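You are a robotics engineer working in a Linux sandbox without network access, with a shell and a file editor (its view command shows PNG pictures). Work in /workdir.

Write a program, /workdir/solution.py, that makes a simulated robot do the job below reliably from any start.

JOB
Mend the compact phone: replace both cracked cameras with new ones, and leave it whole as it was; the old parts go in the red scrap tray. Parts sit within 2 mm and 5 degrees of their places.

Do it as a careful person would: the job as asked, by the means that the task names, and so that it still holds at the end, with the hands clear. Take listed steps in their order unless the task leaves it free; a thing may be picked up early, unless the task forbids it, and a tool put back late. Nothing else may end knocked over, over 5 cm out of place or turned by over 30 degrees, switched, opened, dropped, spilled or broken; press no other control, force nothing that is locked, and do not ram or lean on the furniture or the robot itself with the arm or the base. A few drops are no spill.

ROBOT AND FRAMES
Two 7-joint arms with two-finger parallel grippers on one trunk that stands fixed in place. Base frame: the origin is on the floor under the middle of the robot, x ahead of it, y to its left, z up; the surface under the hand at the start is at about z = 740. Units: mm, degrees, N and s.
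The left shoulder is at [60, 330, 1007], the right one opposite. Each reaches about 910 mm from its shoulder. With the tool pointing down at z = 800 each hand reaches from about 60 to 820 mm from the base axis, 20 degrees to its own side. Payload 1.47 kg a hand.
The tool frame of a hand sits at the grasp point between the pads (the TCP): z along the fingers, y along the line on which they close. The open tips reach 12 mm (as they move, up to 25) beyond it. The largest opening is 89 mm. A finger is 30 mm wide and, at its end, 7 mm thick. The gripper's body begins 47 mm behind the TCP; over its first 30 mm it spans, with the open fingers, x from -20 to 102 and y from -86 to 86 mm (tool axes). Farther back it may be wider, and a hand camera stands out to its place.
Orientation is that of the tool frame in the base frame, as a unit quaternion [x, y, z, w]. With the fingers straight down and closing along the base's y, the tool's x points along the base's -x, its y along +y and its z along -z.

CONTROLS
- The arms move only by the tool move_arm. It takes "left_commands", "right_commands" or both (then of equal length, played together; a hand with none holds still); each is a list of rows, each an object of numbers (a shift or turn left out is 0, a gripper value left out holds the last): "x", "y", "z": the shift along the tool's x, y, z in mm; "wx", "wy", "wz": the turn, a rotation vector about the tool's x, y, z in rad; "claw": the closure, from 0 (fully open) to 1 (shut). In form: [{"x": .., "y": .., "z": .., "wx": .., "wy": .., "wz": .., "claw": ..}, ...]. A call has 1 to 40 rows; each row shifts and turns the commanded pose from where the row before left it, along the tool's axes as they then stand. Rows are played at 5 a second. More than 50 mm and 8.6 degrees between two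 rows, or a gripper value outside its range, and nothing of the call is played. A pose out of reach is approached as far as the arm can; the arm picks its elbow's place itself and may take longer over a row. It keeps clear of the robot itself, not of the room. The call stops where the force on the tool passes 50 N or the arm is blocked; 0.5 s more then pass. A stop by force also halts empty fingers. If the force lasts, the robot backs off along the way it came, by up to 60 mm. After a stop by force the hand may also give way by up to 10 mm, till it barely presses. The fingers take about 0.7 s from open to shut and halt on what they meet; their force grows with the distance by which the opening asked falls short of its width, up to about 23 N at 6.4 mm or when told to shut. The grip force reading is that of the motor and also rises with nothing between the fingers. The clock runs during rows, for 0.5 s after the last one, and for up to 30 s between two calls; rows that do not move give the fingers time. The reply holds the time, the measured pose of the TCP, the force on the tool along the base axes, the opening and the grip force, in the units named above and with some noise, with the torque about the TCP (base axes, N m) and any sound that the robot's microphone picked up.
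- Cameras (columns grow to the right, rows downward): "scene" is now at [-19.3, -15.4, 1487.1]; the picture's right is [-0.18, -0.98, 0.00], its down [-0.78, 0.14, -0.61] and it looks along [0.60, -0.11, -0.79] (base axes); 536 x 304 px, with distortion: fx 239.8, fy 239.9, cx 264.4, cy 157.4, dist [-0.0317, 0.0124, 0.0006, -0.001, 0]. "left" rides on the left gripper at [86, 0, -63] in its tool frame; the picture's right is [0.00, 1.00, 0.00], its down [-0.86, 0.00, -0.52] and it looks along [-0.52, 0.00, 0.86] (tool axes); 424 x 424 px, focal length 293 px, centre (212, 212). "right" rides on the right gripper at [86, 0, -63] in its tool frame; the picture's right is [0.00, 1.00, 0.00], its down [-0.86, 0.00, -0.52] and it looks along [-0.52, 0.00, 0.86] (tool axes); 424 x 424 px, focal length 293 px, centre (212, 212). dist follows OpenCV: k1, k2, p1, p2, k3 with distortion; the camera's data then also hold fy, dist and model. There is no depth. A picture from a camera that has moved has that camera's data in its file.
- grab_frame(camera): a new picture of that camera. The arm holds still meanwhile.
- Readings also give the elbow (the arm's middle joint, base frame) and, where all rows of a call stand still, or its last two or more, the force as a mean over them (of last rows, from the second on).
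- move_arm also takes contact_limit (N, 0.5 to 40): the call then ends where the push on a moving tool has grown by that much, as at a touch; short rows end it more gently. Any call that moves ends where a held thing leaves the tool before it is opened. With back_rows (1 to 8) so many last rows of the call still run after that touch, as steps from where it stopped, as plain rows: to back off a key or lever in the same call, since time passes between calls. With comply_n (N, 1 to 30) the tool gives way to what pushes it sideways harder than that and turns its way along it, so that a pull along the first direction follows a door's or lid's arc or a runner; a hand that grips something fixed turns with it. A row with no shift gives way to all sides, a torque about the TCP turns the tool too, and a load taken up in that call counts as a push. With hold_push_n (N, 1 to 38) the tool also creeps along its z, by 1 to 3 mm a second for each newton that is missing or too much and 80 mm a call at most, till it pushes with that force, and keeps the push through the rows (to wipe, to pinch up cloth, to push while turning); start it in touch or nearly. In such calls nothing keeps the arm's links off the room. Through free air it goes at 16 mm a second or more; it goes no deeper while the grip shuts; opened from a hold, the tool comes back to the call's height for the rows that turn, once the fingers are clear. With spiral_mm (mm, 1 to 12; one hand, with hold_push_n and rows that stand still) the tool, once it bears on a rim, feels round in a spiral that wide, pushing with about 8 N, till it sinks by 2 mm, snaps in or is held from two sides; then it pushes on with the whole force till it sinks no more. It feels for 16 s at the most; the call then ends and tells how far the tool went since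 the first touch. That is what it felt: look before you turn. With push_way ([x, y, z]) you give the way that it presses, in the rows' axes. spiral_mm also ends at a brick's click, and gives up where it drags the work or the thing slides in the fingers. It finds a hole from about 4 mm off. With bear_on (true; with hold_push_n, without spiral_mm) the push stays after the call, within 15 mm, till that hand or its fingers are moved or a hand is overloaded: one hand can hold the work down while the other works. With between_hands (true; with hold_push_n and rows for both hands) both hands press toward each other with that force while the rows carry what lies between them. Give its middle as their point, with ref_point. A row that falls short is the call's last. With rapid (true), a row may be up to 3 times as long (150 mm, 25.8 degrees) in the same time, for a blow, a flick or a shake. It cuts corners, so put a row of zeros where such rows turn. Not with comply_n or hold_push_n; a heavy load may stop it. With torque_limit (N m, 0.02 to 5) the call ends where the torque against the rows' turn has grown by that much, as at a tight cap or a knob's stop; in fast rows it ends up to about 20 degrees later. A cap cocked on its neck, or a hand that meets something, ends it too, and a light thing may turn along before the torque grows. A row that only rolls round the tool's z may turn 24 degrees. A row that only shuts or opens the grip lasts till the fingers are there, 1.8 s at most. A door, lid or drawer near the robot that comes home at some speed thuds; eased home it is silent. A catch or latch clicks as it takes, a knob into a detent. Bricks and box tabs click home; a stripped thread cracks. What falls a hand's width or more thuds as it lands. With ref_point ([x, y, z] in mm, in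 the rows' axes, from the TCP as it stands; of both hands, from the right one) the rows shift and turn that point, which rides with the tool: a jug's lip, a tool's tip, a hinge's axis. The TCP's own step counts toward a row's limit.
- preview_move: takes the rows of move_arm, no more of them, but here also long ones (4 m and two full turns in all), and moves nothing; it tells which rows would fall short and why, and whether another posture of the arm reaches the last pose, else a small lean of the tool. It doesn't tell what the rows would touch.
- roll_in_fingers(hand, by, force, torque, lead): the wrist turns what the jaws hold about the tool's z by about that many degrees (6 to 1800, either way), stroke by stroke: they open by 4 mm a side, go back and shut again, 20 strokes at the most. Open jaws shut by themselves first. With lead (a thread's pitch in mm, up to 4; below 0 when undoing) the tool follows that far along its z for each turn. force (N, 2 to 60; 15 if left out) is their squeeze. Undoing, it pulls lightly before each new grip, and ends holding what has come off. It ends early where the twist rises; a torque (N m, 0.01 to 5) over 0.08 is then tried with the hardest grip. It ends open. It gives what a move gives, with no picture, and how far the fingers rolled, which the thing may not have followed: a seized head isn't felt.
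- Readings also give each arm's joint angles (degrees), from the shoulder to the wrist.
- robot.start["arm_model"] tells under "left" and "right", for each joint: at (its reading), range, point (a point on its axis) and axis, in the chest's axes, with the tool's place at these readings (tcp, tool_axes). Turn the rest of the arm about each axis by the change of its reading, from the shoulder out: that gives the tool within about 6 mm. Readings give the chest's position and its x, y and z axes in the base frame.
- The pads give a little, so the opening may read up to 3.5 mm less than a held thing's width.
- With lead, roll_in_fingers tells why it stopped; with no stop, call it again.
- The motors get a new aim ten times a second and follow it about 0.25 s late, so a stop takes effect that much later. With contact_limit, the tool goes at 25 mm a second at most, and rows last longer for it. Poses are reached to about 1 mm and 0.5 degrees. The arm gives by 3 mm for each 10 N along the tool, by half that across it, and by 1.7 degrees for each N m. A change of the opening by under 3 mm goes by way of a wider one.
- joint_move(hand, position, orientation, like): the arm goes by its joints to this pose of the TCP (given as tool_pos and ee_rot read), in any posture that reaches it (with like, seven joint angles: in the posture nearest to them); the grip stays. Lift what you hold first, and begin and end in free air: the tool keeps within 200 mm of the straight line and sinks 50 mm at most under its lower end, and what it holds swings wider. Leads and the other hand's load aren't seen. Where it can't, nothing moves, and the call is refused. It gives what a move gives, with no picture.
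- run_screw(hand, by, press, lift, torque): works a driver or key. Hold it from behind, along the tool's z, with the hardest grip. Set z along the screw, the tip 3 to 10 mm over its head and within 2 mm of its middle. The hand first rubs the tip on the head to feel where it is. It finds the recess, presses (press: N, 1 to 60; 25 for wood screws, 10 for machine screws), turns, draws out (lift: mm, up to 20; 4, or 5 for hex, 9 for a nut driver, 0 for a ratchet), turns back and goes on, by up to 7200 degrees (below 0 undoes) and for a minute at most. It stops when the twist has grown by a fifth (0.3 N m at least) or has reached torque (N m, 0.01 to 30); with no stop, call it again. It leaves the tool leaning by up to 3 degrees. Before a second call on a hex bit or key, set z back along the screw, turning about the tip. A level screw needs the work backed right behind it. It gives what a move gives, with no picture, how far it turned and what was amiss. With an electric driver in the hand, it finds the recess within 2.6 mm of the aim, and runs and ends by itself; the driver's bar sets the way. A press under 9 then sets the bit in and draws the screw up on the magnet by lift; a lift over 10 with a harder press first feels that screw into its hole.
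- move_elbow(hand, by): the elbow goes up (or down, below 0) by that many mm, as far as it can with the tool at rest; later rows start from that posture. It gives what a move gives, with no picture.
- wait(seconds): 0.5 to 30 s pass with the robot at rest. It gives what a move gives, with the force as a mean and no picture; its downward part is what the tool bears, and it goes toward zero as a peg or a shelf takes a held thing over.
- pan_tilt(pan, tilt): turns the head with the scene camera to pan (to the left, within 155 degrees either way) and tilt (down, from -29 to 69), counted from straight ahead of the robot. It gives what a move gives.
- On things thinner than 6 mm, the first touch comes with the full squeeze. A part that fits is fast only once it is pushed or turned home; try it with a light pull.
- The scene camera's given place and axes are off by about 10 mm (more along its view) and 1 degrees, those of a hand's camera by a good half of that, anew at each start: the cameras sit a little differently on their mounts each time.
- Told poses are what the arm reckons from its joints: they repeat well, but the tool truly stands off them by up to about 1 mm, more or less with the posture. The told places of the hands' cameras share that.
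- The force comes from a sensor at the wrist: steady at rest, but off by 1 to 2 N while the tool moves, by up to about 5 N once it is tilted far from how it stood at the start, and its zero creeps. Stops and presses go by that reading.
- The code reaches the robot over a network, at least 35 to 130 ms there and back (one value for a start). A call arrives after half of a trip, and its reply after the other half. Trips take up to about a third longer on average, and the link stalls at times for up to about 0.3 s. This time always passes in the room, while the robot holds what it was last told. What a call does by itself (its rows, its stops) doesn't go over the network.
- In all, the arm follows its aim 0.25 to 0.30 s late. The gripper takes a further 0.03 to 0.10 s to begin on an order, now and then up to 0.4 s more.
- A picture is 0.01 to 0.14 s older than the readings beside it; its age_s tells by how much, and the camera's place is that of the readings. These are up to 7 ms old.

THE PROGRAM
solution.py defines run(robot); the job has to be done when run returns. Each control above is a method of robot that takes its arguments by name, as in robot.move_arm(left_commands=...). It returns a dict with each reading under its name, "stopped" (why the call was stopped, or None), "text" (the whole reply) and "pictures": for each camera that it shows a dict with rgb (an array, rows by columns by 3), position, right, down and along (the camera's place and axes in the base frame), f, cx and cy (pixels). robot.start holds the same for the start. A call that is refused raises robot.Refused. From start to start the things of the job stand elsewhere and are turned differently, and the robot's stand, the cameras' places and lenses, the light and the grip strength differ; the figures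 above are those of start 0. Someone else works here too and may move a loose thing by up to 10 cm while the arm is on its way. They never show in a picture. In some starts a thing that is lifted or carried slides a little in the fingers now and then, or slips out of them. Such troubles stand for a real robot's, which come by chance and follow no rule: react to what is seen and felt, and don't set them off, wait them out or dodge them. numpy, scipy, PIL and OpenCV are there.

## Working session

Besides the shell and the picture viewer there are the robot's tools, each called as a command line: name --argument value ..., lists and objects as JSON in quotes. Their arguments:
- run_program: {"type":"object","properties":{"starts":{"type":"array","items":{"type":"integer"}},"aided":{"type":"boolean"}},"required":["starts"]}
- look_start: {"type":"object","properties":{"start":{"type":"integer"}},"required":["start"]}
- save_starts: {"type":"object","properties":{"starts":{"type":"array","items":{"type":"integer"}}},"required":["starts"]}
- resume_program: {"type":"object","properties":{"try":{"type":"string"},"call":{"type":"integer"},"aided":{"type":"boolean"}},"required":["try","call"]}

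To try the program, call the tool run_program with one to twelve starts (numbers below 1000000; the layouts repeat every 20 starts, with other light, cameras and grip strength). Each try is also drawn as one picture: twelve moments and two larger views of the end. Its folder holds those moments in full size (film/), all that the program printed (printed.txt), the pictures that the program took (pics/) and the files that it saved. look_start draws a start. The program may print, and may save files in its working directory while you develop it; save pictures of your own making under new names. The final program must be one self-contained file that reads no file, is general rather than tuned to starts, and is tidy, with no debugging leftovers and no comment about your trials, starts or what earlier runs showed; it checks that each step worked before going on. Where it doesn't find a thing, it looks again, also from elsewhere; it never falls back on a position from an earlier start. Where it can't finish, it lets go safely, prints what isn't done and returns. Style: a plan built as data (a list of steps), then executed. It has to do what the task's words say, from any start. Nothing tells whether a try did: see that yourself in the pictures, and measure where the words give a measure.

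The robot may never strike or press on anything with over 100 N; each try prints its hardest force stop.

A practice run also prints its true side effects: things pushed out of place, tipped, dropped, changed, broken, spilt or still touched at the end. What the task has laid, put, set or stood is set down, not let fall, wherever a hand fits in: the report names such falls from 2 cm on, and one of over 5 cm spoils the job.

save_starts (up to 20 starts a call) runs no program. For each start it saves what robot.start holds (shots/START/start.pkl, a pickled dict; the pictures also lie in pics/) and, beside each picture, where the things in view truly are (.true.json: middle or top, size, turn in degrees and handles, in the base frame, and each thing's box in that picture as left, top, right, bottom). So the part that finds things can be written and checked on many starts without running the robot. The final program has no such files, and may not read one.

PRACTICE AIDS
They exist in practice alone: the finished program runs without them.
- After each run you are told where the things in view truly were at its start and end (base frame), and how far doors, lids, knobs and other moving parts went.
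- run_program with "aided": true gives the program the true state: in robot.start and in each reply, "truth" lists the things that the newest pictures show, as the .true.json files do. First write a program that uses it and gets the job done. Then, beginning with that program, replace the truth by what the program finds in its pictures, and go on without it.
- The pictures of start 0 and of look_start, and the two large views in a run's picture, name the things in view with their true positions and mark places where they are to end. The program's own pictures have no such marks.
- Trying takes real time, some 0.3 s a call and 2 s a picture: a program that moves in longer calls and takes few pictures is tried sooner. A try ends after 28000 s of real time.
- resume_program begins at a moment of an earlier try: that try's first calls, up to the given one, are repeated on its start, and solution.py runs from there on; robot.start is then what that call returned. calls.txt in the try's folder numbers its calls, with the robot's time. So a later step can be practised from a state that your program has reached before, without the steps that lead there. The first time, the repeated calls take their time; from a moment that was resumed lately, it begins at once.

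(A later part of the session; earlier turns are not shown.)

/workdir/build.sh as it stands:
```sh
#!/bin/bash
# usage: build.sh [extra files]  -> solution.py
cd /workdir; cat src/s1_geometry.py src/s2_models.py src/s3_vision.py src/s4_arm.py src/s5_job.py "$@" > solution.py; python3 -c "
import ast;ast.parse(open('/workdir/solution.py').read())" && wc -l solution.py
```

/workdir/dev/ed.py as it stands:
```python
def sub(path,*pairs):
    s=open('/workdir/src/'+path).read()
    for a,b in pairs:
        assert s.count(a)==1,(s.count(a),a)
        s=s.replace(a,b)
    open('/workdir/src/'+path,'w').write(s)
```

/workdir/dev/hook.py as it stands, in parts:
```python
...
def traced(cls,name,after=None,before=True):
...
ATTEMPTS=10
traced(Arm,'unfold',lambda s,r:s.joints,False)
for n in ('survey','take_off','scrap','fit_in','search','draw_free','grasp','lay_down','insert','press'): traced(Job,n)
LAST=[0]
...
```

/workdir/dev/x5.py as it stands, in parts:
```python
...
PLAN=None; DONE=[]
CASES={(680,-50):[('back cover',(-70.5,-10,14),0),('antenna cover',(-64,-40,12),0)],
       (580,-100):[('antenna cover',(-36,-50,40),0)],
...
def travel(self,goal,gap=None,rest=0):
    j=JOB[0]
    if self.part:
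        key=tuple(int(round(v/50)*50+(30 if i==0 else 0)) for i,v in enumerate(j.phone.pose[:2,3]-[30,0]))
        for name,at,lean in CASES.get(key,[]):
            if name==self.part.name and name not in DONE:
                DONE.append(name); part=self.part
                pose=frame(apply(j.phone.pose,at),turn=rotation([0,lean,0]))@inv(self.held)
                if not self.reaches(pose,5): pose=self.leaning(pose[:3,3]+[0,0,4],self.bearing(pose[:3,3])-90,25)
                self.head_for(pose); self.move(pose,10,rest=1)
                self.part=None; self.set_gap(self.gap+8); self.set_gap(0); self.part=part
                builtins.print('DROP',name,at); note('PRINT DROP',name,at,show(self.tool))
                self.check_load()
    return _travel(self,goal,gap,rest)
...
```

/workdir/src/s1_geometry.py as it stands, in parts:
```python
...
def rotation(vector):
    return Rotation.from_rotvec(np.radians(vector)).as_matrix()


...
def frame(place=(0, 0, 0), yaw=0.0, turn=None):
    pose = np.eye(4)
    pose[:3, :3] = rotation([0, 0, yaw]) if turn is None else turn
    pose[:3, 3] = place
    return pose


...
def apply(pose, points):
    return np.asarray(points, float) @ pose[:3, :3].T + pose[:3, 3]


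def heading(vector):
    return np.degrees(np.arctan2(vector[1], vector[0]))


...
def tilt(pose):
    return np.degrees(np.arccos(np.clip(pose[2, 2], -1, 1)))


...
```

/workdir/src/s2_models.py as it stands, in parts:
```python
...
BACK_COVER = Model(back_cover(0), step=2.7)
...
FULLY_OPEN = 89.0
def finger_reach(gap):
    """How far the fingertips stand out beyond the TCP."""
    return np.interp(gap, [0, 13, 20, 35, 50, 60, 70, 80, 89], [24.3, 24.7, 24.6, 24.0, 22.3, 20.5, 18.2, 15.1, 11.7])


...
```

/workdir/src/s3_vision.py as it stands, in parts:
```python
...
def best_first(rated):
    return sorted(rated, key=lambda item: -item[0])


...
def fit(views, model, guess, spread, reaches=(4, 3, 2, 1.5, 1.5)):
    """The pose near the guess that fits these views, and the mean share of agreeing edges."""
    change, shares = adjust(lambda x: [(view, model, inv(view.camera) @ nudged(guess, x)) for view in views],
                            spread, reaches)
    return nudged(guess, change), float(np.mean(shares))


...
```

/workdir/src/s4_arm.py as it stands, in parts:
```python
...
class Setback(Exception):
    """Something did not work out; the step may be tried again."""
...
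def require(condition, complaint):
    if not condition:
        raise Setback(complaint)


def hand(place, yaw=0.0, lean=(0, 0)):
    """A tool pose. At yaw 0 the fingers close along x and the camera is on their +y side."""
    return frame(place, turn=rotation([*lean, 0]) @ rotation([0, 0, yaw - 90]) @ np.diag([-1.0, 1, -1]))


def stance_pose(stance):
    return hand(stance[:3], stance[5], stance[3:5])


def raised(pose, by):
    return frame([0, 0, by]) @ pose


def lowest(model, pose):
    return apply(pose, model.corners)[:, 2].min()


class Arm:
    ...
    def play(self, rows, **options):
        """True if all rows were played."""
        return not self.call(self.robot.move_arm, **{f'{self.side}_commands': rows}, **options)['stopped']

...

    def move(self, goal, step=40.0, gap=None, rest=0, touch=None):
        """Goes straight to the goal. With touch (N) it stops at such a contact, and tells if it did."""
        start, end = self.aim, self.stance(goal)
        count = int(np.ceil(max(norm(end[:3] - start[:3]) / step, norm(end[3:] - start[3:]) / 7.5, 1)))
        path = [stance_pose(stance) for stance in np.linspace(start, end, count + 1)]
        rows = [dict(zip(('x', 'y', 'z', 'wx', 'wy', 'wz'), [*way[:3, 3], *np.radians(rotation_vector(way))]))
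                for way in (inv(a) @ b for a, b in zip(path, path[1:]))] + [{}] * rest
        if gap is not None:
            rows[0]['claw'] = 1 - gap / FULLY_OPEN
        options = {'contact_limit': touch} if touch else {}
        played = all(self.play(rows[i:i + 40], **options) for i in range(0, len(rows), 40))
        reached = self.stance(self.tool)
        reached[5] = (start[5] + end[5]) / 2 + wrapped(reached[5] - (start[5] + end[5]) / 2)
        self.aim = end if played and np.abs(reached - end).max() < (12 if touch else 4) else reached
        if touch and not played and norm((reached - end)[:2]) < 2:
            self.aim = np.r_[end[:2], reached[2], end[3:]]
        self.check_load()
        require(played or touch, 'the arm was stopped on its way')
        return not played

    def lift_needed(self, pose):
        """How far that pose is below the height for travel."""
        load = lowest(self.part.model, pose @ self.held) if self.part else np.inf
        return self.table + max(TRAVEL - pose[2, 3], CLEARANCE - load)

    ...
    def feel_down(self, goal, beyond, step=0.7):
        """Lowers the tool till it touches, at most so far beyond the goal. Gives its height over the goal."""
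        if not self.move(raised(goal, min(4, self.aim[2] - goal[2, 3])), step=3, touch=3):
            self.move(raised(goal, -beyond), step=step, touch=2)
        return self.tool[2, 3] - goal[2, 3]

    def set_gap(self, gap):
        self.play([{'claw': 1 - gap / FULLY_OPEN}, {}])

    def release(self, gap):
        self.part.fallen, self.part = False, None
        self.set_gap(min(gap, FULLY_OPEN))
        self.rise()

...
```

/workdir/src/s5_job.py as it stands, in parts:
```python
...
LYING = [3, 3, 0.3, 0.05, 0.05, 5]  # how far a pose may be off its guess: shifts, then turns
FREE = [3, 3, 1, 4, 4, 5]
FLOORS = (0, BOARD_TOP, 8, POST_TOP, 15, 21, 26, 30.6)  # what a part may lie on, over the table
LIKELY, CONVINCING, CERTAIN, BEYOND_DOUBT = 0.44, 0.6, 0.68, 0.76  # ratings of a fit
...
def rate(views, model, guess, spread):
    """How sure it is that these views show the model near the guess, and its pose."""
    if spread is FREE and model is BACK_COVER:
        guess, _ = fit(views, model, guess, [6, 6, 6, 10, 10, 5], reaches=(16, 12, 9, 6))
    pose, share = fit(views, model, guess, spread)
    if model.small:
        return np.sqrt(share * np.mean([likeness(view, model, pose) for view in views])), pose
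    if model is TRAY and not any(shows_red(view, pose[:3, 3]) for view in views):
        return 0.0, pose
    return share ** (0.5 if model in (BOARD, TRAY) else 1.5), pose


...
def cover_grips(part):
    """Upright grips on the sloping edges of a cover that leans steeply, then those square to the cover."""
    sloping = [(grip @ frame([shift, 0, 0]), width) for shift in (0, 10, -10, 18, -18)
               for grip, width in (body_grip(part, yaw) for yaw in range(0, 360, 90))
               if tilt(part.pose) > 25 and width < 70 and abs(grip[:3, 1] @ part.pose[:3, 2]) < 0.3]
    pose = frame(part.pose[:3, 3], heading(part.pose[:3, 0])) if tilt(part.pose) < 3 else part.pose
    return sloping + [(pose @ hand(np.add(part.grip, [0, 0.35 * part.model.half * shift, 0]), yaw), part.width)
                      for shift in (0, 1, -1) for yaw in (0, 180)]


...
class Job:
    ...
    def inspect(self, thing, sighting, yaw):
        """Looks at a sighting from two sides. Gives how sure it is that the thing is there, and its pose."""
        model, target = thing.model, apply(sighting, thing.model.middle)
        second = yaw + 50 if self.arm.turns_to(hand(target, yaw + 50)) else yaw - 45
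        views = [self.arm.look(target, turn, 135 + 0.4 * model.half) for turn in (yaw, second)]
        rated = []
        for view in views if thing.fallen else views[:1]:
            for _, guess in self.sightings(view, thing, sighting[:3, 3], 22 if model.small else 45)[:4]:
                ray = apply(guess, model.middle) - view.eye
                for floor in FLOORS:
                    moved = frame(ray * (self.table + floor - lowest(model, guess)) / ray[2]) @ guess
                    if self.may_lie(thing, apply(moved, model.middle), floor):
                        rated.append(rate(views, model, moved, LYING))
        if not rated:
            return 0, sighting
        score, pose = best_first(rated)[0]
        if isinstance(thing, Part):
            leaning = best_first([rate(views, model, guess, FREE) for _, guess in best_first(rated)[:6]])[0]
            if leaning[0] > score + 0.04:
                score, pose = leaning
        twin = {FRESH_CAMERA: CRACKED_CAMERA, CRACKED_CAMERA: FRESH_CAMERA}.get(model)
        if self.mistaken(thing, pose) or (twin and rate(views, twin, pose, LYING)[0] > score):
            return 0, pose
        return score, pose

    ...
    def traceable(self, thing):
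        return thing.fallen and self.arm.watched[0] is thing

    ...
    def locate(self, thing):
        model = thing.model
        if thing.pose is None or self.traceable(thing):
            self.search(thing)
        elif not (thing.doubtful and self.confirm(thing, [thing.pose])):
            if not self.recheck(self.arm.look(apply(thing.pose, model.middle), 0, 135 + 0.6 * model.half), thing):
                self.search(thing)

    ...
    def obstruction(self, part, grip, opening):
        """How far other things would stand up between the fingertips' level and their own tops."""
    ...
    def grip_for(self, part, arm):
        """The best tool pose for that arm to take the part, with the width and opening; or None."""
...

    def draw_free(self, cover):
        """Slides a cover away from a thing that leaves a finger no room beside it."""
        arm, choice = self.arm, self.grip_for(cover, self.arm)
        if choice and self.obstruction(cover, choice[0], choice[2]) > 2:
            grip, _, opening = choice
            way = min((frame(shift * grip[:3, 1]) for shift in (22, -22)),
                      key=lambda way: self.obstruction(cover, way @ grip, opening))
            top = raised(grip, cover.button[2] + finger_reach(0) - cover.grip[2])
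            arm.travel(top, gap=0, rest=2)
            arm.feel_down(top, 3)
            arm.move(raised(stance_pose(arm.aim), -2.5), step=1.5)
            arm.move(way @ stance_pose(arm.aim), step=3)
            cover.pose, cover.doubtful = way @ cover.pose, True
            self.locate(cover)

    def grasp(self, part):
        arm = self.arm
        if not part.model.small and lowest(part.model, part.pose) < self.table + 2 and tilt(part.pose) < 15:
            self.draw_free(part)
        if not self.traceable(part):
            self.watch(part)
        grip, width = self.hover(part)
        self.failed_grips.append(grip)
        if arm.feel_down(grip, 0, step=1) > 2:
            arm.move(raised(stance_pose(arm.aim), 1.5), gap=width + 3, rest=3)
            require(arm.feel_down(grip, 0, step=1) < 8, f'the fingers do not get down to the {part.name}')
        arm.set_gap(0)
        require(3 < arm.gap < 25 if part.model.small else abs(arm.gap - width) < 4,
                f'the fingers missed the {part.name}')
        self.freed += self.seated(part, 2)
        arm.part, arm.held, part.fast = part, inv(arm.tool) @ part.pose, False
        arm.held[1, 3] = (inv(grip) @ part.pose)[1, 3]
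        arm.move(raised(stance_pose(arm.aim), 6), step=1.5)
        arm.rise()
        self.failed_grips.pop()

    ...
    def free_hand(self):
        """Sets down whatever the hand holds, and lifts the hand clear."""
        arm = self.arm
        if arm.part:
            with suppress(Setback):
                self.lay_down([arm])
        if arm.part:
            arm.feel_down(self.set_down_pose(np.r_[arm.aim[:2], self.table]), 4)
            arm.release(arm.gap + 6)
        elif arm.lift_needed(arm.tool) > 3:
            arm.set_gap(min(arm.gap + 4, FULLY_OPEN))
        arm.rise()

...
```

```bash
cd /workdir/dev; cat > p5.py <<'E'
from ed import sub
sub('s5_job.py',
('''    if spread is FREE and model is BACK_COVER:
        guess, _ = fit(views, model, guess, [6, 6, 6, 10, 10, 5], reaches=(16, 12, 9, 6))
''',''),
('''            leaning = best_first([rate(views, model, guess, FREE) for _, guess in best_first(rated)[:6]])[0]
''','''            guesses = [guess for _, guess in best_first(rated)[:6]]
            if model is BACK_COVER:
                guesses += [fit(views, model, guess, LOOSE, reaches=(16, 12, 9, 6))[0] for guess in guesses]
            leaning = best_first([rate(views, model, guess, FREE) for guess in guesses])[0]
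'''),
('FREE = [3, 3, 1, 4, 4, 5]\n','FREE, LOOSE = [3, 3, 1, 4, 4, 5], [6, 6, 6, 10, 10, 5]\n'))
E
python3 p5.py; sed -i "s/,('antenna cover',(-64,-40,12),0)\]/]/" x5.py; cd ..; ./build.sh dev/hook.py dev/x5.py
```

```text
1428 solution.py
```

run_program --starts '[11,12,1,13]' --aided true

```text
start 11: the program ran to its end; ended at 460 s after 151 calls; force stops 0; side effects: none; picture: runs/036_start11/film.png
truly, at the start (base frame, mm): fresh camera middle [544.0, -304.0, 755.0], turned -74.0 degrees; fresh camera middle [593.0, -290.0, 755.0], turned -74.0 degrees; back cover middle [630.0, -50.0, 771.0], turned -90.0 degrees; mend scrap top [680.0, 185.0, 744.0], turned -90.0 degrees; spares board middle [570.0, -302.0, 745.0], turned -74.0 degrees; red scrap tray middle [680.0, 185.0, 750.0], turned -90.0 degrees
truly, at the end (base frame, mm): grey battery middle [630.0, -42.0, 769.0], turned -90.0 degrees; fresh camera middle [544.0, -304.0, 755.0], turned -74.0 degrees; fresh camera middle [593.0, -290.0, 755.0], turned -74.0 degrees; antenna cover middle [475.0, 48.0, 763.0], turned -90.0 degrees; back cover middle [528.0, -49.0, 745.0], turned -90.0 degrees; cracked camera middle [617.0, -97.0, 771.0], turned -90.0 degrees; mend scrap top [680.0, 185.0, 744.0], turned -90.0 degrees; spares board middle [570.0, -302.0, 745.0], turned -74.0 degrees; front cover middle [538.0, 460.0, 749.0], turned -90.0 degrees; compact phone leaflet middle [832.0, -139.0, 873.0], turned -102.0 degrees; screen window middle [620.0, 428.0, 752.0], turned -90.0 degrees; number keypad middle [620.0, 496.0, 754.0], turned -90.0 degrees; fascia parts board middle [610.0, 460.0, 745.0], turned -90.0 degrees; red scrap tray middle [680.0, 185.0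, 750.0], turned -90.0 degrees; back shell middle [525.0, 665.0, 745.0], turned -90.0 degrees
DROP antenna cover (-31, -30, 40)
take off the antenna cover: the antenna cover was not found
^^^^^^^^^^^^^^^
RuntimeError: dev limit

cpu 234 clock   460  pics 57

start 12: the program ran to its end; ended at 315 s after 211 calls; force stops 0; side effects: none; picture: runs/036_start12/film.png
truly, at the start (base frame, mm): fresh camera middle [486.0, -322.0, 755.0], turned -81.0 degrees; fresh camera middle [536.0, -315.0, 755.0], turned -81.0 degrees; back cover middle [580.0, -100.0, 771.0], turned -90.0 degrees; cracked camera middle [567.0, -147.0, 771.0], turned -90.0 degrees; cracked camera middle [593.0, -147.0, 771.0], turned -90.0 degrees; mend scrap top [630.0, 135.0, 744.0], turned -90.0 degrees; red scrap tray middle [630.0, 135.0, 750.0], turned -90.0 degrees; spares board middle [512.0, -323.0, 745.0], turned -81.0 degrees; screen window middle [570.0, 378.0, 752.0], turned -90.0 degrees; front cover middle [488.0, 410.0, 749.0], turned -90.0 degrees; fascia parts board middle [560.0, 410.0, 745.0], turned -90.0 degrees
truly, at the end (base frame, mm): grey battery middle [580.0, -92.0, 769.0], turned -90.0 degrees; fresh camera middle [486.0, -322.0, 755.0], turned -81.0 degrees; fresh camera middle [536.0, -315.0, 755.0], turned -81.0 degrees; antenna cover middle [531.0, -154.0, 751.0], turned -85.0 degrees; back cover middle [478.0, -118.0, 745.0], turned -90.0 degrees; cracked camera middle [566.0, -148.0, 772.0], turned -68.0 degrees; cracked camera middle [593.0, -147.0, 771.0], turned -90.0 degrees; mend scrap top [630.0, 135.0, 744.0], turned -90.0 degrees; front cover middle [488.0, 410.0, 749.0], turned -90.0 degrees; spares board middle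 [512.0, -323.0, 745.0], turned -81.0 degrees; number keypad middle [570.0, 446.0, 754.0], turned -90.0 degrees; screen window middle [570.0, 378.0, 752.0], turned -90.0 degrees; fascia parts board middle [560.0, 410.0, 745.0], turned -90.0 degrees; back shell middle [475.0, 615.0, 745.0], turned -90.0 degrees; small screen middle [645.0, 438.0, 753.0], turned -90.0 degrees
DROP antenna cover (-36, -50, 40)
take off the antenna cover: the antenna cover slipped out of the fingers
take off the antenna cover: the fingers do not get down to the antenna cover
take off the antenna cover: other parts were heard to come loose
Not done: take off the antenna cover; scrap the first cracked camera; scrap the second cracked camera; see that the battery is fast; fit the first new camera; fit the second new camera; fit the antenna cover; fit the back cover; see that the first cracked camera is in the tray; see that the second cracked camera is in the tray
cpu 34 clock   315  pics 58

start 1: the program ran to its end; ended at 492 s after 248 calls; force stops 0; side effects: none; picture: runs/036_start1/film.png
truly, at the start (base frame, mm): fresh camera middle [618.0, -360.0, 755.0], turned -57.0 degrees; fresh camera middle [660.0, -333.0, 755.0], turned -57.0 degrees; back cover middle [630.0, -100.0, 771.0], turned -90.0 degrees; cracked camera middle [643.0, -147.0, 771.0], turned -90.0 degrees; mend scrap top [680.0, 135.0, 744.0], turned -90.0 degrees; red scrap tray middle [680.0, 135.0, 750.0], turned -90.0 degrees; spares board middle [641.0, -350.0, 745.0], turned -57.0 degrees; screen window middle [620.0, 378.0, 752.0], turned -90.0 degrees; front cover middle [538.0, 410.0, 749.0], turned -90.0 degrees; call keypad middle [695.0, 368.0, 754.0], turned -90.0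 degrees; fascia parts board middle [610.0, 410.0, 745.0], turned -90.0 degrees; number keypad middle [620.0, 446.0, 754.0], turned -90.0 degrees
truly, at the end (base frame, mm): grey battery middle [630.0, -92.0, 769.0], turned -90.0 degrees; fresh camera middle [618.0, -360.0, 755.0], turned -57.0 degrees; fresh camera middle [660.0, -333.0, 755.0], turned -57.0 degrees; antenna cover middle [630.0, -141.0, 771.0], turned -89.0 degrees; back cover middle [566.0, -137.0, 750.0], turned -89.0 degrees; cracked camera middle [642.0, -148.0, 772.0], turned -83.0 degrees; mend scrap top [680.0, 135.0, 744.0], turned -90.0 degrees; front cover middle [538.0, 410.0, 749.0], turned -90.0 degrees; back shell middle [525.0, 615.0, 745.0], turned -90.0 degrees; number keypad middle [620.0, 446.0, 754.0], turned -90.0 degrees; screen window middle [620.0, 378.0, 752.0], turned -90.0 degrees; fascia parts board middle [610.0, 410.0, 745.0], turned -90.0 degrees; spares board middle [641.0, -350.0, 745.0], turned -57.0 degrees
DROP back cover (-52, -30, 42)
take off the back cover: the back cover slipped out of the fingers
take off the back cover: the fingers do not get down to the back cover
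take off the back cover: other parts were heard to come loose
take off the back cover: the back cover does not stay in one place
Not done: take off the back cover; take off the antenna cover; scrap the first cracked camera; scrap the second cracked camera; see that the battery is fast; fit the first new camera; fit the second new camera; fit the antenna cover; fit the back cover; see that the first cracked camera is in the tray; see that the second cracked camera is in the tray
cpu 77 clock   491  pics 71

start 13: the program ran to its end; ended at 447 s after 372 calls; force stops 0; side effects: none; picture: runs/036_start13/film.png
truly, at the start (base frame, mm): fresh camera middle [461.0, -170.0, 755.0], turned -57.0 degrees; fresh camera middle [503.0, -143.0, 755.0], turned -57.0 degrees; back cover middle [580.0, -50.0, 771.0], turned -90.0 degrees; cracked camera middle [567.0, -97.0, 771.0], turned -90.0 degrees; cracked camera middle [593.0, -97.0, 771.0], turned -90.0 degrees; mend scrap top [630.0, 185.0, 744.0], turned -90.0 degrees; red scrap tray middle [630.0, 185.0, 750.0], turned -90.0 degrees; spares board middle [485.0, -161.0, 745.0], turned -57.0 degrees; screen window middle [570.0, 428.0, 752.0], turned -90.0 degrees; front cover middle [488.0, 460.0, 749.0], turned -90.0 degrees; call keypad middle [645.0, 418.0, 754.0], turned -90.0 degrees; fascia parts board middle [560.0, 460.0, 745.0], turned -90.0 degrees; number keypad middle [570.0, 496.0, 754.0], turned -90.0 degrees
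truly, at the end (base frame, mm): back cover middle [580.0, -50.0, 771.0], turned -90.0 degrees; cracked camera middle [604.0, 164.0, 748.0], turned -138.0 degrees; cracked camera middle [604.0, 197.0, 748.0], turned -167.0 degrees; mend scrap top [630.0, 185.0, 744.0], turned -90.0 degrees; front cover middle [488.0, 460.0, 749.0], turned -90.0 degrees; screen window middle [570.0, 428.0, 752.0], turned -90.0 degrees; number keypad middle [570.0, 496.0, 754.0], turned -90.0 degrees; fascia parts board middle [560.0, 460.0, 745.0], turned -90.0 degrees; back shell middle [475.0, 665.0, 745.0], turned -90.0 degrees; call keypad middle [645.0, 418.0, 754.0], turned -90.0 degrees; spares board middle [482.0, -161.0, 745.0], turned -57.0 degrees; small screen middle [645.0, 488.0, 753.0], turned -90.0 degrees
DROP back cover (-25, -60, 42)
take off the back cover: the back cover slipped out of the fingers
take off the back cover: other parts were heard to come loose
DROP antenna cover (-44, -20, 40)
take off the antenna cover: the antenna cover slipped out of the fingers
The phone is mended.
cpu 32 clock   447  pics 85
```

```bash
cd /workdir; grep -A16 'DROP ant' runs/036_start11/trace.txt | cut -c1-170; echo; grep -A50 'DROP antenna' runs/036_start12/trace.txt | grep -v sightings| cut -c1-150; echo;  grep -A52 'DROP back' runs/036_start1/trace.txt | grep -v sightings| cut -c1-150
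```

```text
   92   PRINT DROP antenna cover (-31, -30, 40) T(598.8 -79.5 804.7 y90.0 t179.7)
   95   ~ gap 5.5 -> 4.8 at [ 533.7 -156.4  806.8]
   96   feel_down -> 39.64 xy [-0.   0.1] F [0.6, 0.0, -0.2] gap 4.8
   99   feel_down -> 39.64 xy [ 0.4 -0. ] F [0.3, -0.2, 0.0] gap 4.8
  104   feel_down -> 39.74 xy [-0.2 -0.2] F [0.2, 0.2, -0.2] gap 4.8
  105   set_gap -> 58.0 F [0.2, 0.2, -0.1]
  108     * antenna cover (475.0, 48.0, 763.0) -90.0 90
  108  recheck -> antenna cover v19 False 0.04 T(474.0 59.6 740.5 y-0.0 t0.0)
  108  search antenna cover
  109   sightings -> antenna cover v20 [[0.01 T(359.9 132.4 744.4 y29.9 t0.0)] [0.00 T(362.2 -175.2 766.7 y139.8 t0.0)]]
  115   sightings -> antenna cover v21 [[0.04 T(318.1 109.6 743.6 y133.2 t0.0)] [0.04 T(314.6 107.9 744.9 y152.5 t0.0)]]
  126   sightings -> antenna cover v22 [[0.13 T(481.9 52.0 766.4 y-139.1 t0.0)] [0.11 T(494.9 39.7 745.7 y-144.9 t0.0)]]
  141   sightings -> antenna cover v23 [[0.08 T(353.8 -38.6 744.8 y73.2 t0.0)] [0.03 T(469.4 45.4 744.1 y50.9 t0.0)]]
  153   sightings -> antenna cover v24 [[0.08 T(490.4 46.1 768.8 y173.2 t0.0)] [0.08 T(490.2 47.6 768.1 y172.6 t0.0)]]
  160   sightings -> antenna cover v25 [[0.17 T(637.9 -90.8 748.6 y-91.2 t0.0)] [0.16 T(756.8 -343.3 745.0 y-102.0 t0.0)]]
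  169   sightings -> antenna cover v26 [[0.30 T(659.5 -28.6 743.7 y89.3 t0.0)] [0.19 T(650.5 -7.8 769.1 y84.2 t0.0)]]
  179   sightings -> antenna cover v27 [[0.08 T(821.8 -735.5 741.7 y-177.9 t0.0)] [0.08 T(822.9 -734.5 741.8 y177.9 t0.0)]]

   87   PRINT DROP antenna cover (-36, -50, 40) T(544.2 -149.4 803.9 y89.9 t179.8)
   87 PRINT take off the antenna cover: the antenna cover slipped out of the fingers
   88 take_off antenna cover
   88  search antenna cover
   90      * antenna cover (529.0, -149.0, 754.0) -90.0 31
   95   inspect -> antenna cover at [ 556.9 -133.8  771.7]: [0.96 T(529.9 -147.7 752.6 y0.1 t30.9)]
   95   confirm -> antenna cover True -1.00 T(529.9 -147.7 752.6 y0.1 t30.9)
   95  grasp antenna cover
  105   recheck -> antenna cover v22 True 0.92 T(530.6 -148.1 752.5 y-0.1 t30.9)
  107   recheck -> antenna cover v23 True 0.91 T(530.2 -147.7 752.4 y-0.1 t30.9)
  112   feel_down -> 6.32 xy [-0.6 -0.4] F [-0.1, -0.3, 0.7] gap 55.6
  114   feel_down -> 8.22 xy [-0.5  0.1] F [-0.1, -0.3, 0.7] gap 42.3
  114 PRINT take off the antenna cover: the fingers do not get down to the antenna cover
  116 set_gap -> 46.5 F [0.2, -0.3, 0.1]
  117 take_off antenna cover
  117  search antenna cover
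  125   inspect -> antenna cover at [ 557.5 -134.4  771.7]: [0.96 T(529.9 -147.7 752.3 y0.0 t30.8)]
  125   confirm -> antenna cover True -1.00 T(529.9 -147.7 752.3 y0.0 t30.8)
  125  grasp antenna cover
  135   recheck -> antenna cover v27 True 0.96 T(530.3 -148.1 752.2 y-0.2 t30.8)
  140   feel_down -> 4.40 xy [ 0.1 -0.3] F [-0.2, 0.1, 0.4] gap 54.9
  142   feel_down -> 6.30 xy [-0.1 -0.2] F [0.0, 0.0, 1.2] gap 42.7
  144   set_gap -> 39.9 F [-0.6, -0.4, 2.5]
  146   ~ STOP stopped in row 3 (right hand): the held thing left the tool; the commanded pose is now the measured one
  146   ~ gap 39.9 -> 0.0 at [ 519.6 -147.9  796.9]
  146 PRINT take off the antenna cover: the antenna cover slipped out of the fingers
  148 set_gap -> 3.8 F [-0.1, -0.2, -0.2]
  148 take_off antenna cover
  148  search antenna cover
  152      * antenna cover (531.0, -154.0, 751.0) -85.0 3
  152      * back cover (478.0, -118.0, 745.0) -90.0 0
  157   inspect -> antenna cover at [ 556.6 -136.6  771.7]: [0.87 T(531.0 -153.1 749.9 y4.4 t2.6)]
  157   confirm -> antenna cover True -1.00 T(531.0 -153.1 749.9 y4.4 t2.6)
  157  grasp antenna cover
  161   recheck -> antenna cover v31 True 0.93 T(531.3 -153.2 749.7 y4.5 t2.7)
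  164   feel_down -> 21.75 xy [0.4 0.3] F [-0.4, -0.1, 1.1] gap 60.5
  166   feel_down -> 19.55 xy [-0.1  0.2] F [-1.3, -0.3, 1.0] gap 48.3
  166 PRINT take off the antenna cover: the fingers do not get down to the antenna cover
  168 ~ heard: pop F [-1.2, -0.4, 0.7] z 793.8
  168 set_gap -> 52.1 F [-1.2, -0.4, 0.7]
  168 take_off antenna cover
  168  search antenna cover
  171      * cracked camera (567.0, -147.0, 772.0) -92.0 0

   64   PRINT DROP back cover (-52, -30, 42) T(577.2 -135.6 804.6 y90.1 t179.9)
   64 PRINT take off the back cover: the back cover slipped out of the fingers
   64 take_off back cover
   64  search back cover
   67      * grey battery (630.0, -92.0, 769.0) -90.0 0
   67      * antenna cover (630.0, -141.0, 770.0) -90.0 0
   67      * back cover (570.0, -134.0, 750.0) -87.0 10
   71   inspect -> back cover at [ 604.6 -105.8  771.3]: [0.97 T(569.9 -134.5 745.1 y3.6 t10.2)]
   71   confirm -> back cover True -1.00 T(569.9 -134.5 745.1 y3.6 t10.2)
   71  grasp back cover
   71   draw_free back cover
   83    feel_down -> 0.57 xy [-0.2 -0.1] F [0.1, 0.1, 0.6] gap 0.0
   86    search back cover
   90        * back cover (569.0, -134.0, 750.0) -87.0 10
   94     inspect -> back cover at [ 604.2 -105.5  771.3]: [0.94 T(569.5 -134.5 745.1 y3.4 t10.7)]
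   94     confirm -> back cover True -1.00 T(569.5 -134.5 745.1 y3.4 t10.7)
  104   recheck -> back cover v21 True 0.94 T(569.5 -134.7 745.2 y3.5 t10.7)
  107   feel_down -> 14.69 xy [-0.2  0.3] F [-0.1, 0.1, 0.1] gap 74.9
  110   feel_down -> 17.29 xy [0.7 0.5] F [-0.8, 0.0, 1.2] gap 62.3
  110 PRINT take off the back cover: the fingers do not get down to the back cover
  111 set_gap -> 66.3 F [0.1, 0.1, 0.2]
  112 take_off back cover
  112  search back cover
  119   inspect -> back cover at [ 604.2 -105.9  771.3]: [0.90 T(569.6 -134.4 745.2 y3.4 t10.4)]
  119   confirm -> back cover True -1.00 T(569.6 -134.4 745.2 y3.4 t10.4)
  119  grasp back cover
  119   draw_free back cover
  134    feel_down -> 0.49 xy [ 0.1 -0.3] F [0.1, 0.0, 0.8] gap 0.0
  138    search back cover
  149     inspect -> back cover at [ 603.8 -106.   771.3]: [0.96 T(568.9 -134.7 745.0 y3.0 t10.1)]
  149     confirm -> back cover True -1.00 T(568.9 -134.7 745.0 y3.0 t10.1)
  158   recheck -> back cover v28 True 0.94 T(569.1 -134.9 745.1 y3.0 t10.1)
  164   recheck -> back cover v29 True 0.80 T(569.1 -134.5 744.9 y3.0 t10.1)
  171   recheck -> back cover v30 True 0.94 T(569.0 -134.8 744.9 y3.1 t10.1)
  175   feel_down -> 14.38 xy [ 0.3 -0. ] F [-0.1, 0.3, 0.7] gap 74.9
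  177   feel_down -> 13.98 xy [0.3 0.3] F [-0.5, -0.2, 0.8] gap 62.9
  177 PRINT take off the back cover: the fingers do not get down to the back cover
  178 ~ heard: pop F [-1.5, 0.1, -0.4] z 781.0
  178 set_gap -> 66.9 F [-1.5, 0.1, -0.4]
  180 take_off back cover
  180  search back cover
  182      * antenna cover (630.0, -141.0, 771.0) -91.0 0
  187   inspect -> back cover at [ 604.  -105.7  771.3]: [0.97 T(569.1 -134.7 745.1 y3.0 t10.0)]
```

```bash
cd /workdir/dev; cat > p6.py <<'E'
from ed import sub
s=open('/workdir/src/s5_job.py').read()
a=s.index('    def draw_free'); b=s.index('        if not self.traceable(part):\n            self.watch')
sub('s5_job.py',
(s[a:b],'''    def hemmed_in(self, cover):
        """The way to slide a cover that lies on the mat with no room for a finger beside it; or None."""
        choice = self.grip_for(cover, self.arm)
        if choice and lowest(cover.model, cover.pose) < self.table + 12:
            grip, _, opening = choice
            if self.obstruction(cover, grip, opening) > 3:
                return min((rotation([0, 0, heading(grip[:3, 1])]) @ [shift, 0, 0] for shift in (22, -22)),
                           key=lambda way: self.obstruction(cover, frame(way) @ grip, opening))
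        return None

    def draw_free(self, cover):
        """Strokes such a cover aside with the shut fingers; it follows them by about half their way."""
        arm = self.arm
        for _ in range(3):
            way = self.hemmed_in(cover)
            if way is None:
                return
            top = apply(cover.pose, [0, 0, cover.button[2]]) - 0.3 * way
            touch = hand(top + [0, 0, finger_reach(0)], heading(way))
            arm.travel(raised(touch, 15), gap=0, rest=2)
            arm.feel_down(raised(touch, 8), 12)
            arm.move(frame(1.8 * way) @ stance_pose(arm.aim), step=2.5, push=6)
            cover.pose, cover.doubtful, cover.fallen = frame(way) @ cover.pose, True, False
            self.locate(cover)

    def grasp(self, part):
        arm = self.arm
        if not part.model.small:
            self.draw_free(part)
'''),
('''        require(3 < arm.gap < 25 if part.model.small else abs(arm.gap - width) < 4,
                f'the fingers missed the {part.name}')
''','''        if not (3 < arm.gap < 25 if part.model.small else abs(arm.gap - width) < 4):
            arm.set_gap(arm.gap + 6)
            raise Setback(f'the fingers missed the {part.name}')
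'''),
('''        elif arm.lift_needed(arm.tool) > 3:
            arm.set_gap(min(arm.gap + 4, FULLY_OPEN))
''',''),
('''    """Upright grips on the sloping edges of a cover that leans steeply, then those square to the cover."""
    sloping = [(grip @ frame([shift, 0, 0]), width) for shift in (0, 10, -10, 18, -18)
               for grip, width in (body_grip(part, yaw) for yaw in range(0, 360, 90))
               if tilt(part.pose) > 25 and width < 70 and abs(grip[:3, 1] @ part.pose[:3, 2]) < 0.3]
    pose = frame(part.pose[:3, 3], heading(part.pose[:3, 0])) if tilt(part.pose) < 3 else part.pose
    return sloping + [(pose @ hand(np.add(part.grip, [0, 0.35 * part.model.half * shift, 0]), yaw), part.width)
                      for shift in (0, 1, -1) for yaw in (0, 180)]
''','''    """Grips square to a cover, and upright ones on any two edges that face each other on the level."""
    pose = frame(part.pose[:3, 3], heading(part.pose[:3, 0])) if tilt(part.pose) < 3 else part.pose
    square = [(pose @ hand(np.add(part.grip, [0, 0.35 * part.model.half * shift, 0]), yaw), part.width)
              for shift in (0, 1, -1) for yaw in (0, 180)]
    upright = [(grip @ frame([shift, 0, 0]), width) for shift in (0, 10, -10, 18, -18)
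               for grip, width in (body_grip(part, yaw) for yaw in range(0, 360, 90))
               if width < 70 and abs(grip[:3, 1] @ part.pose[:3, 2]) < 0.3]
    return upright + square if tilt(part.pose) > 25 else square + upright
'''))
sub('s4_arm.py',
('''    def move(self, goal, step=40.0, gap=None, rest=0, touch=None):
        """Goes straight to the goal. With touch (N) it stops at such a contact, and tells if it did."""
''','''    def move(self, goal, step=40.0, gap=None, rest=0, touch=None, push=None):
        """Goes straight to the goal. With touch (N) it stops at such a contact, and tells if it
        did. With push (N) it bears down on what is under the fingers all the way."""
'''),
('''        options = {'contact_limit': touch} if touch else {}
''','''        options = {'contact_limit': touch} if touch else {'hold_push_n': push} if push else {}
'''),
('''        if touch and not played and norm((reached - end)[:2]) < 2:
''','''        if (push or touch and not played) and norm((reached - end)[:2]) < 2:
'''),
('''        self.play([{'claw': 1 - gap / FULLY_OPEN}, {}])
''','''        self.play([{'claw': max(1 - gap / FULLY_OPEN, 0)}, {}])
'''),
('self.set_gap(min(gap, FULLY_OPEN))','self.set_gap(gap)'))
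E
python3 p6.py
python3 - <<'E'
s=open('/workdir/dev/x5.py').read()
s=s.replace("self.set_gap(self.gap+8); self.set_gap(0)","self.set_gap(self.gap+8); self.move(raised(stance_pose(self.aim),25)); self.set_gap(0)")
open('/workdir/dev/x5.py','w').write(s)
s=open('/workdir/dev/hook.py').read()
s=s.replace("traced(Arm,'unfold'","traced(Job,'hemmed_in',lambda s,r,c:r,False)\ntraced(Arm,'unfold'").replace("'draw_free',","")
open('/workdir/dev/hook.py','w').write(s)
E
cd ..; ./build.sh dev/hook.py dev/x5.py
```

```text
1440 solution.py
```

run_program --starts '[11,12,1,9]' --aided true

```text
start 11: the program ran to its end; ended at 427 s after 135 calls; force stops 0; side effects: none; picture: runs/037_start11/film.png
truly, at the start (base frame, mm): fresh camera middle [544.0, -304.0, 755.0], turned -74.0 degrees; fresh camera middle [593.0, -290.0, 755.0], turned -74.0 degrees; back cover middle [630.0, -50.0, 771.0], turned -90.0 degrees; mend scrap top [680.0, 185.0, 744.0], turned -90.0 degrees; spares board middle [570.0, -302.0, 745.0], turned -74.0 degrees; red scrap tray middle [680.0, 185.0, 750.0], turned -90.0 degrees
truly, at the end (base frame, mm): grey battery middle [630.0, -42.0, 769.0], turned -90.0 degrees; fresh camera middle [544.0, -304.0, 755.0], turned -74.0 degrees; fresh camera middle [593.0, -290.0, 755.0], turned -74.0 degrees; antenna cover middle [561.0, -85.0, 750.0], turned -86.0 degrees; back cover middle [528.0, -64.0, 745.0], turned -90.0 degrees; cracked camera middle [617.0, -97.0, 771.0], turned -90.0 degrees; cracked camera middle [643.0, -97.0, 771.0], turned -90.0 degrees; mend scrap top [680.0, 185.0, 744.0], turned -90.0 degrees; compact phone leaflet middle [832.0, -139.0, 873.0], turned -102.0 degrees; spares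 board middle [570.0, -302.0, 745.0], turned -74.0 degrees; red scrap tray middle [680.0, 185.0, 750.0], turned -90.0 degrees; front cover middle [538.0, 460.0, 749.0], turned -90.0 degrees; screen window middle [620.0, 428.0, 752.0], turned -90.0 degrees; number keypad middle [620.0, 496.0, 754.0], turned -90.0 degrees; fascia parts board middle [610.0, 460.0, 745.0], turned -90.0 degrees; back shell middle [525.0, 665.0, 745.0], turned -90.0 degrees
DROP antenna cover (-31, -30, 40)
take off the antenna cover: the antenna cover slipped out of the fingers
take off the antenna cover: the antenna cover was not found
^^^^^^^^^^^^^^^
RuntimeError: dev limit

cpu 232 clock   427  pics 54

start 12: the program ran to its end; ended at 526 s after 375 calls; force stops 0; side effects: none; picture: runs/037_start12/film.png
truly, at the start (base frame, mm): fresh camera middle [486.0, -322.0, 755.0], turned -81.0 degrees; fresh camera middle [536.0, -315.0, 755.0], turned -81.0 degrees; back cover middle [580.0, -100.0, 771.0], turned -90.0 degrees; cracked camera middle [567.0, -147.0, 771.0], turned -90.0 degrees; cracked camera middle [593.0, -147.0, 771.0], turned -90.0 degrees; mend scrap top [630.0, 135.0, 744.0], turned -90.0 degrees; red scrap tray middle [630.0, 135.0, 750.0], turned -90.0 degrees; spares board middle [512.0, -323.0, 745.0], turned -81.0 degrees; screen window middle [570.0, 378.0, 752.0], turned -90.0 degrees; front cover middle [488.0, 410.0, 749.0], turned -90.0 degrees; fascia parts board middle [560.0, 410.0, 745.0], turned -90.0 degrees
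truly, at the end (base frame, mm): back cover middle [580.0, -100.0, 771.0], turned -90.0 degrees; cracked camera middle [600.0, 97.0, 748.0], turned -179.0 degrees; cracked camera middle [602.0, 140.0, 748.0], turned -116.0 degrees; mend scrap top [630.0, 135.0, 744.0], turned -90.0 degrees; front cover middle [488.0, 410.0, 749.0], turned -90.0 degrees; spares board middle [512.0, -323.0, 745.0], turned -81.0 degrees; number keypad middle [570.0, 446.0, 754.0], turned -90.0 degrees; screen window middle [570.0, 378.0, 752.0], turned -90.0 degrees; fascia parts board middle [560.0, 410.0, 745.0], turned -90.0 degrees; back shell middle [475.0, 615.0, 745.0], turned -90.0 degrees; small screen middle [645.0, 438.0, 753.0], turned -90.0 degrees
DROP antenna cover (-36, -50, 40)
take off the antenna cover: the antenna cover slipped out of the fingers
take off the antenna cover: other parts were heard to come loose
The phone is mended.
cpu 72 clock   526  pics 98

start 1: the program ran to its end; ended at 1044 s after 550 calls; force stops 0; side effects: none; picture: runs/037_start1/film.png
truly, at the start (base frame, mm): fresh camera middle [618.0, -360.0, 755.0], turned -57.0 degrees; fresh camera middle [660.0, -333.0, 755.0], turned -57.0 degrees; back cover middle [630.0, -100.0, 771.0], turned -90.0 degrees; cracked camera middle [643.0, -147.0, 771.0], turned -90.0 degrees; mend scrap top [680.0, 135.0, 744.0], turned -90.0 degrees; red scrap tray middle [680.0, 135.0, 750.0], turned -90.0 degrees; spares board middle [641.0, -350.0, 745.0], turned -57.0 degrees; screen window middle [620.0, 378.0, 752.0], turned -90.0 degrees; front cover middle [538.0, 410.0, 749.0], turned -90.0 degrees; call keypad middle [695.0, 368.0, 754.0], turned -90.0 degrees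; fascia parts board middle [610.0, 410.0, 745.0], turned -90.0 degrees; number keypad middle [620.0, 446.0, 754.0], turned -90.0 degrees
truly, at the end (base frame, mm): back cover middle [630.0, -100.0, 771.0], turned -90.0 degrees; cracked camera middle [652.0, 150.0, 748.0], turned -122.0 degrees; mend scrap top [680.0, 135.0, 744.0], turned -90.0 degrees; front cover middle [538.0, 410.0, 749.0], turned -90.0 degrees; back shell middle [525.0, 615.0, 745.0], turned -90.0 degrees; number keypad middle [620.0, 446.0, 754.0], turned -90.0 degrees; screen window middle [620.0, 378.0, 752.0], turned -90.0 degrees; fascia parts board middle [610.0, 410.0, 745.0], turned -90.0 degrees; spares board middle [641.0, -350.0, 745.0], turned -57.0 degrees
DROP back cover (-52, -30, 42)
take off the back cover: the back cover slipped out of the fingers
take off the back cover: the fingers do not get down to the back cover
take off the back cover: the fingers missed the back cover
DROP antenna cover (-10, -75, 40)
take off the antenna cover: the antenna cover slipped out of the fingers
take off the antenna cover: the antenna cover does not stay in one place
The phone is mended.
cpu 97 clock  1044  pics 138

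start 9: the program ran to its end; ended at 411 s after 302 calls; force stops 0; side effects: none; picture: runs/037_start9/film.png
truly, at the start (base frame, mm): fresh camera middle [518.0, -273.0, 755.0], turned -59.0 degrees; fresh camera middle [561.0, -248.0, 755.0], turned -59.0 degrees; back cover middle [680.0, -50.0, 771.0], turned -90.0 degrees; mend scrap top [730.0, 185.0, 744.0], turned -90.0 degrees; spares board middle [541.0, -265.0, 745.0], turned -59.0 degrees
truly, at the end (base frame, mm): back cover middle [680.0, -50.0, 771.0], turned -90.0 degrees; mend scrap top [731.0, 185.0, 744.0], turned -90.0 degrees; front cover middle [588.0, 460.0, 749.0], turned -90.0 degrees; spares board middle [541.0, -265.0, 745.0], turned -59.0 degrees
DROP back cover (-70.5, -10, 14)
take off the back cover: the back cover slipped out of the fingers
The phone is mended.
cpu 28 clock   410  pics 73
```

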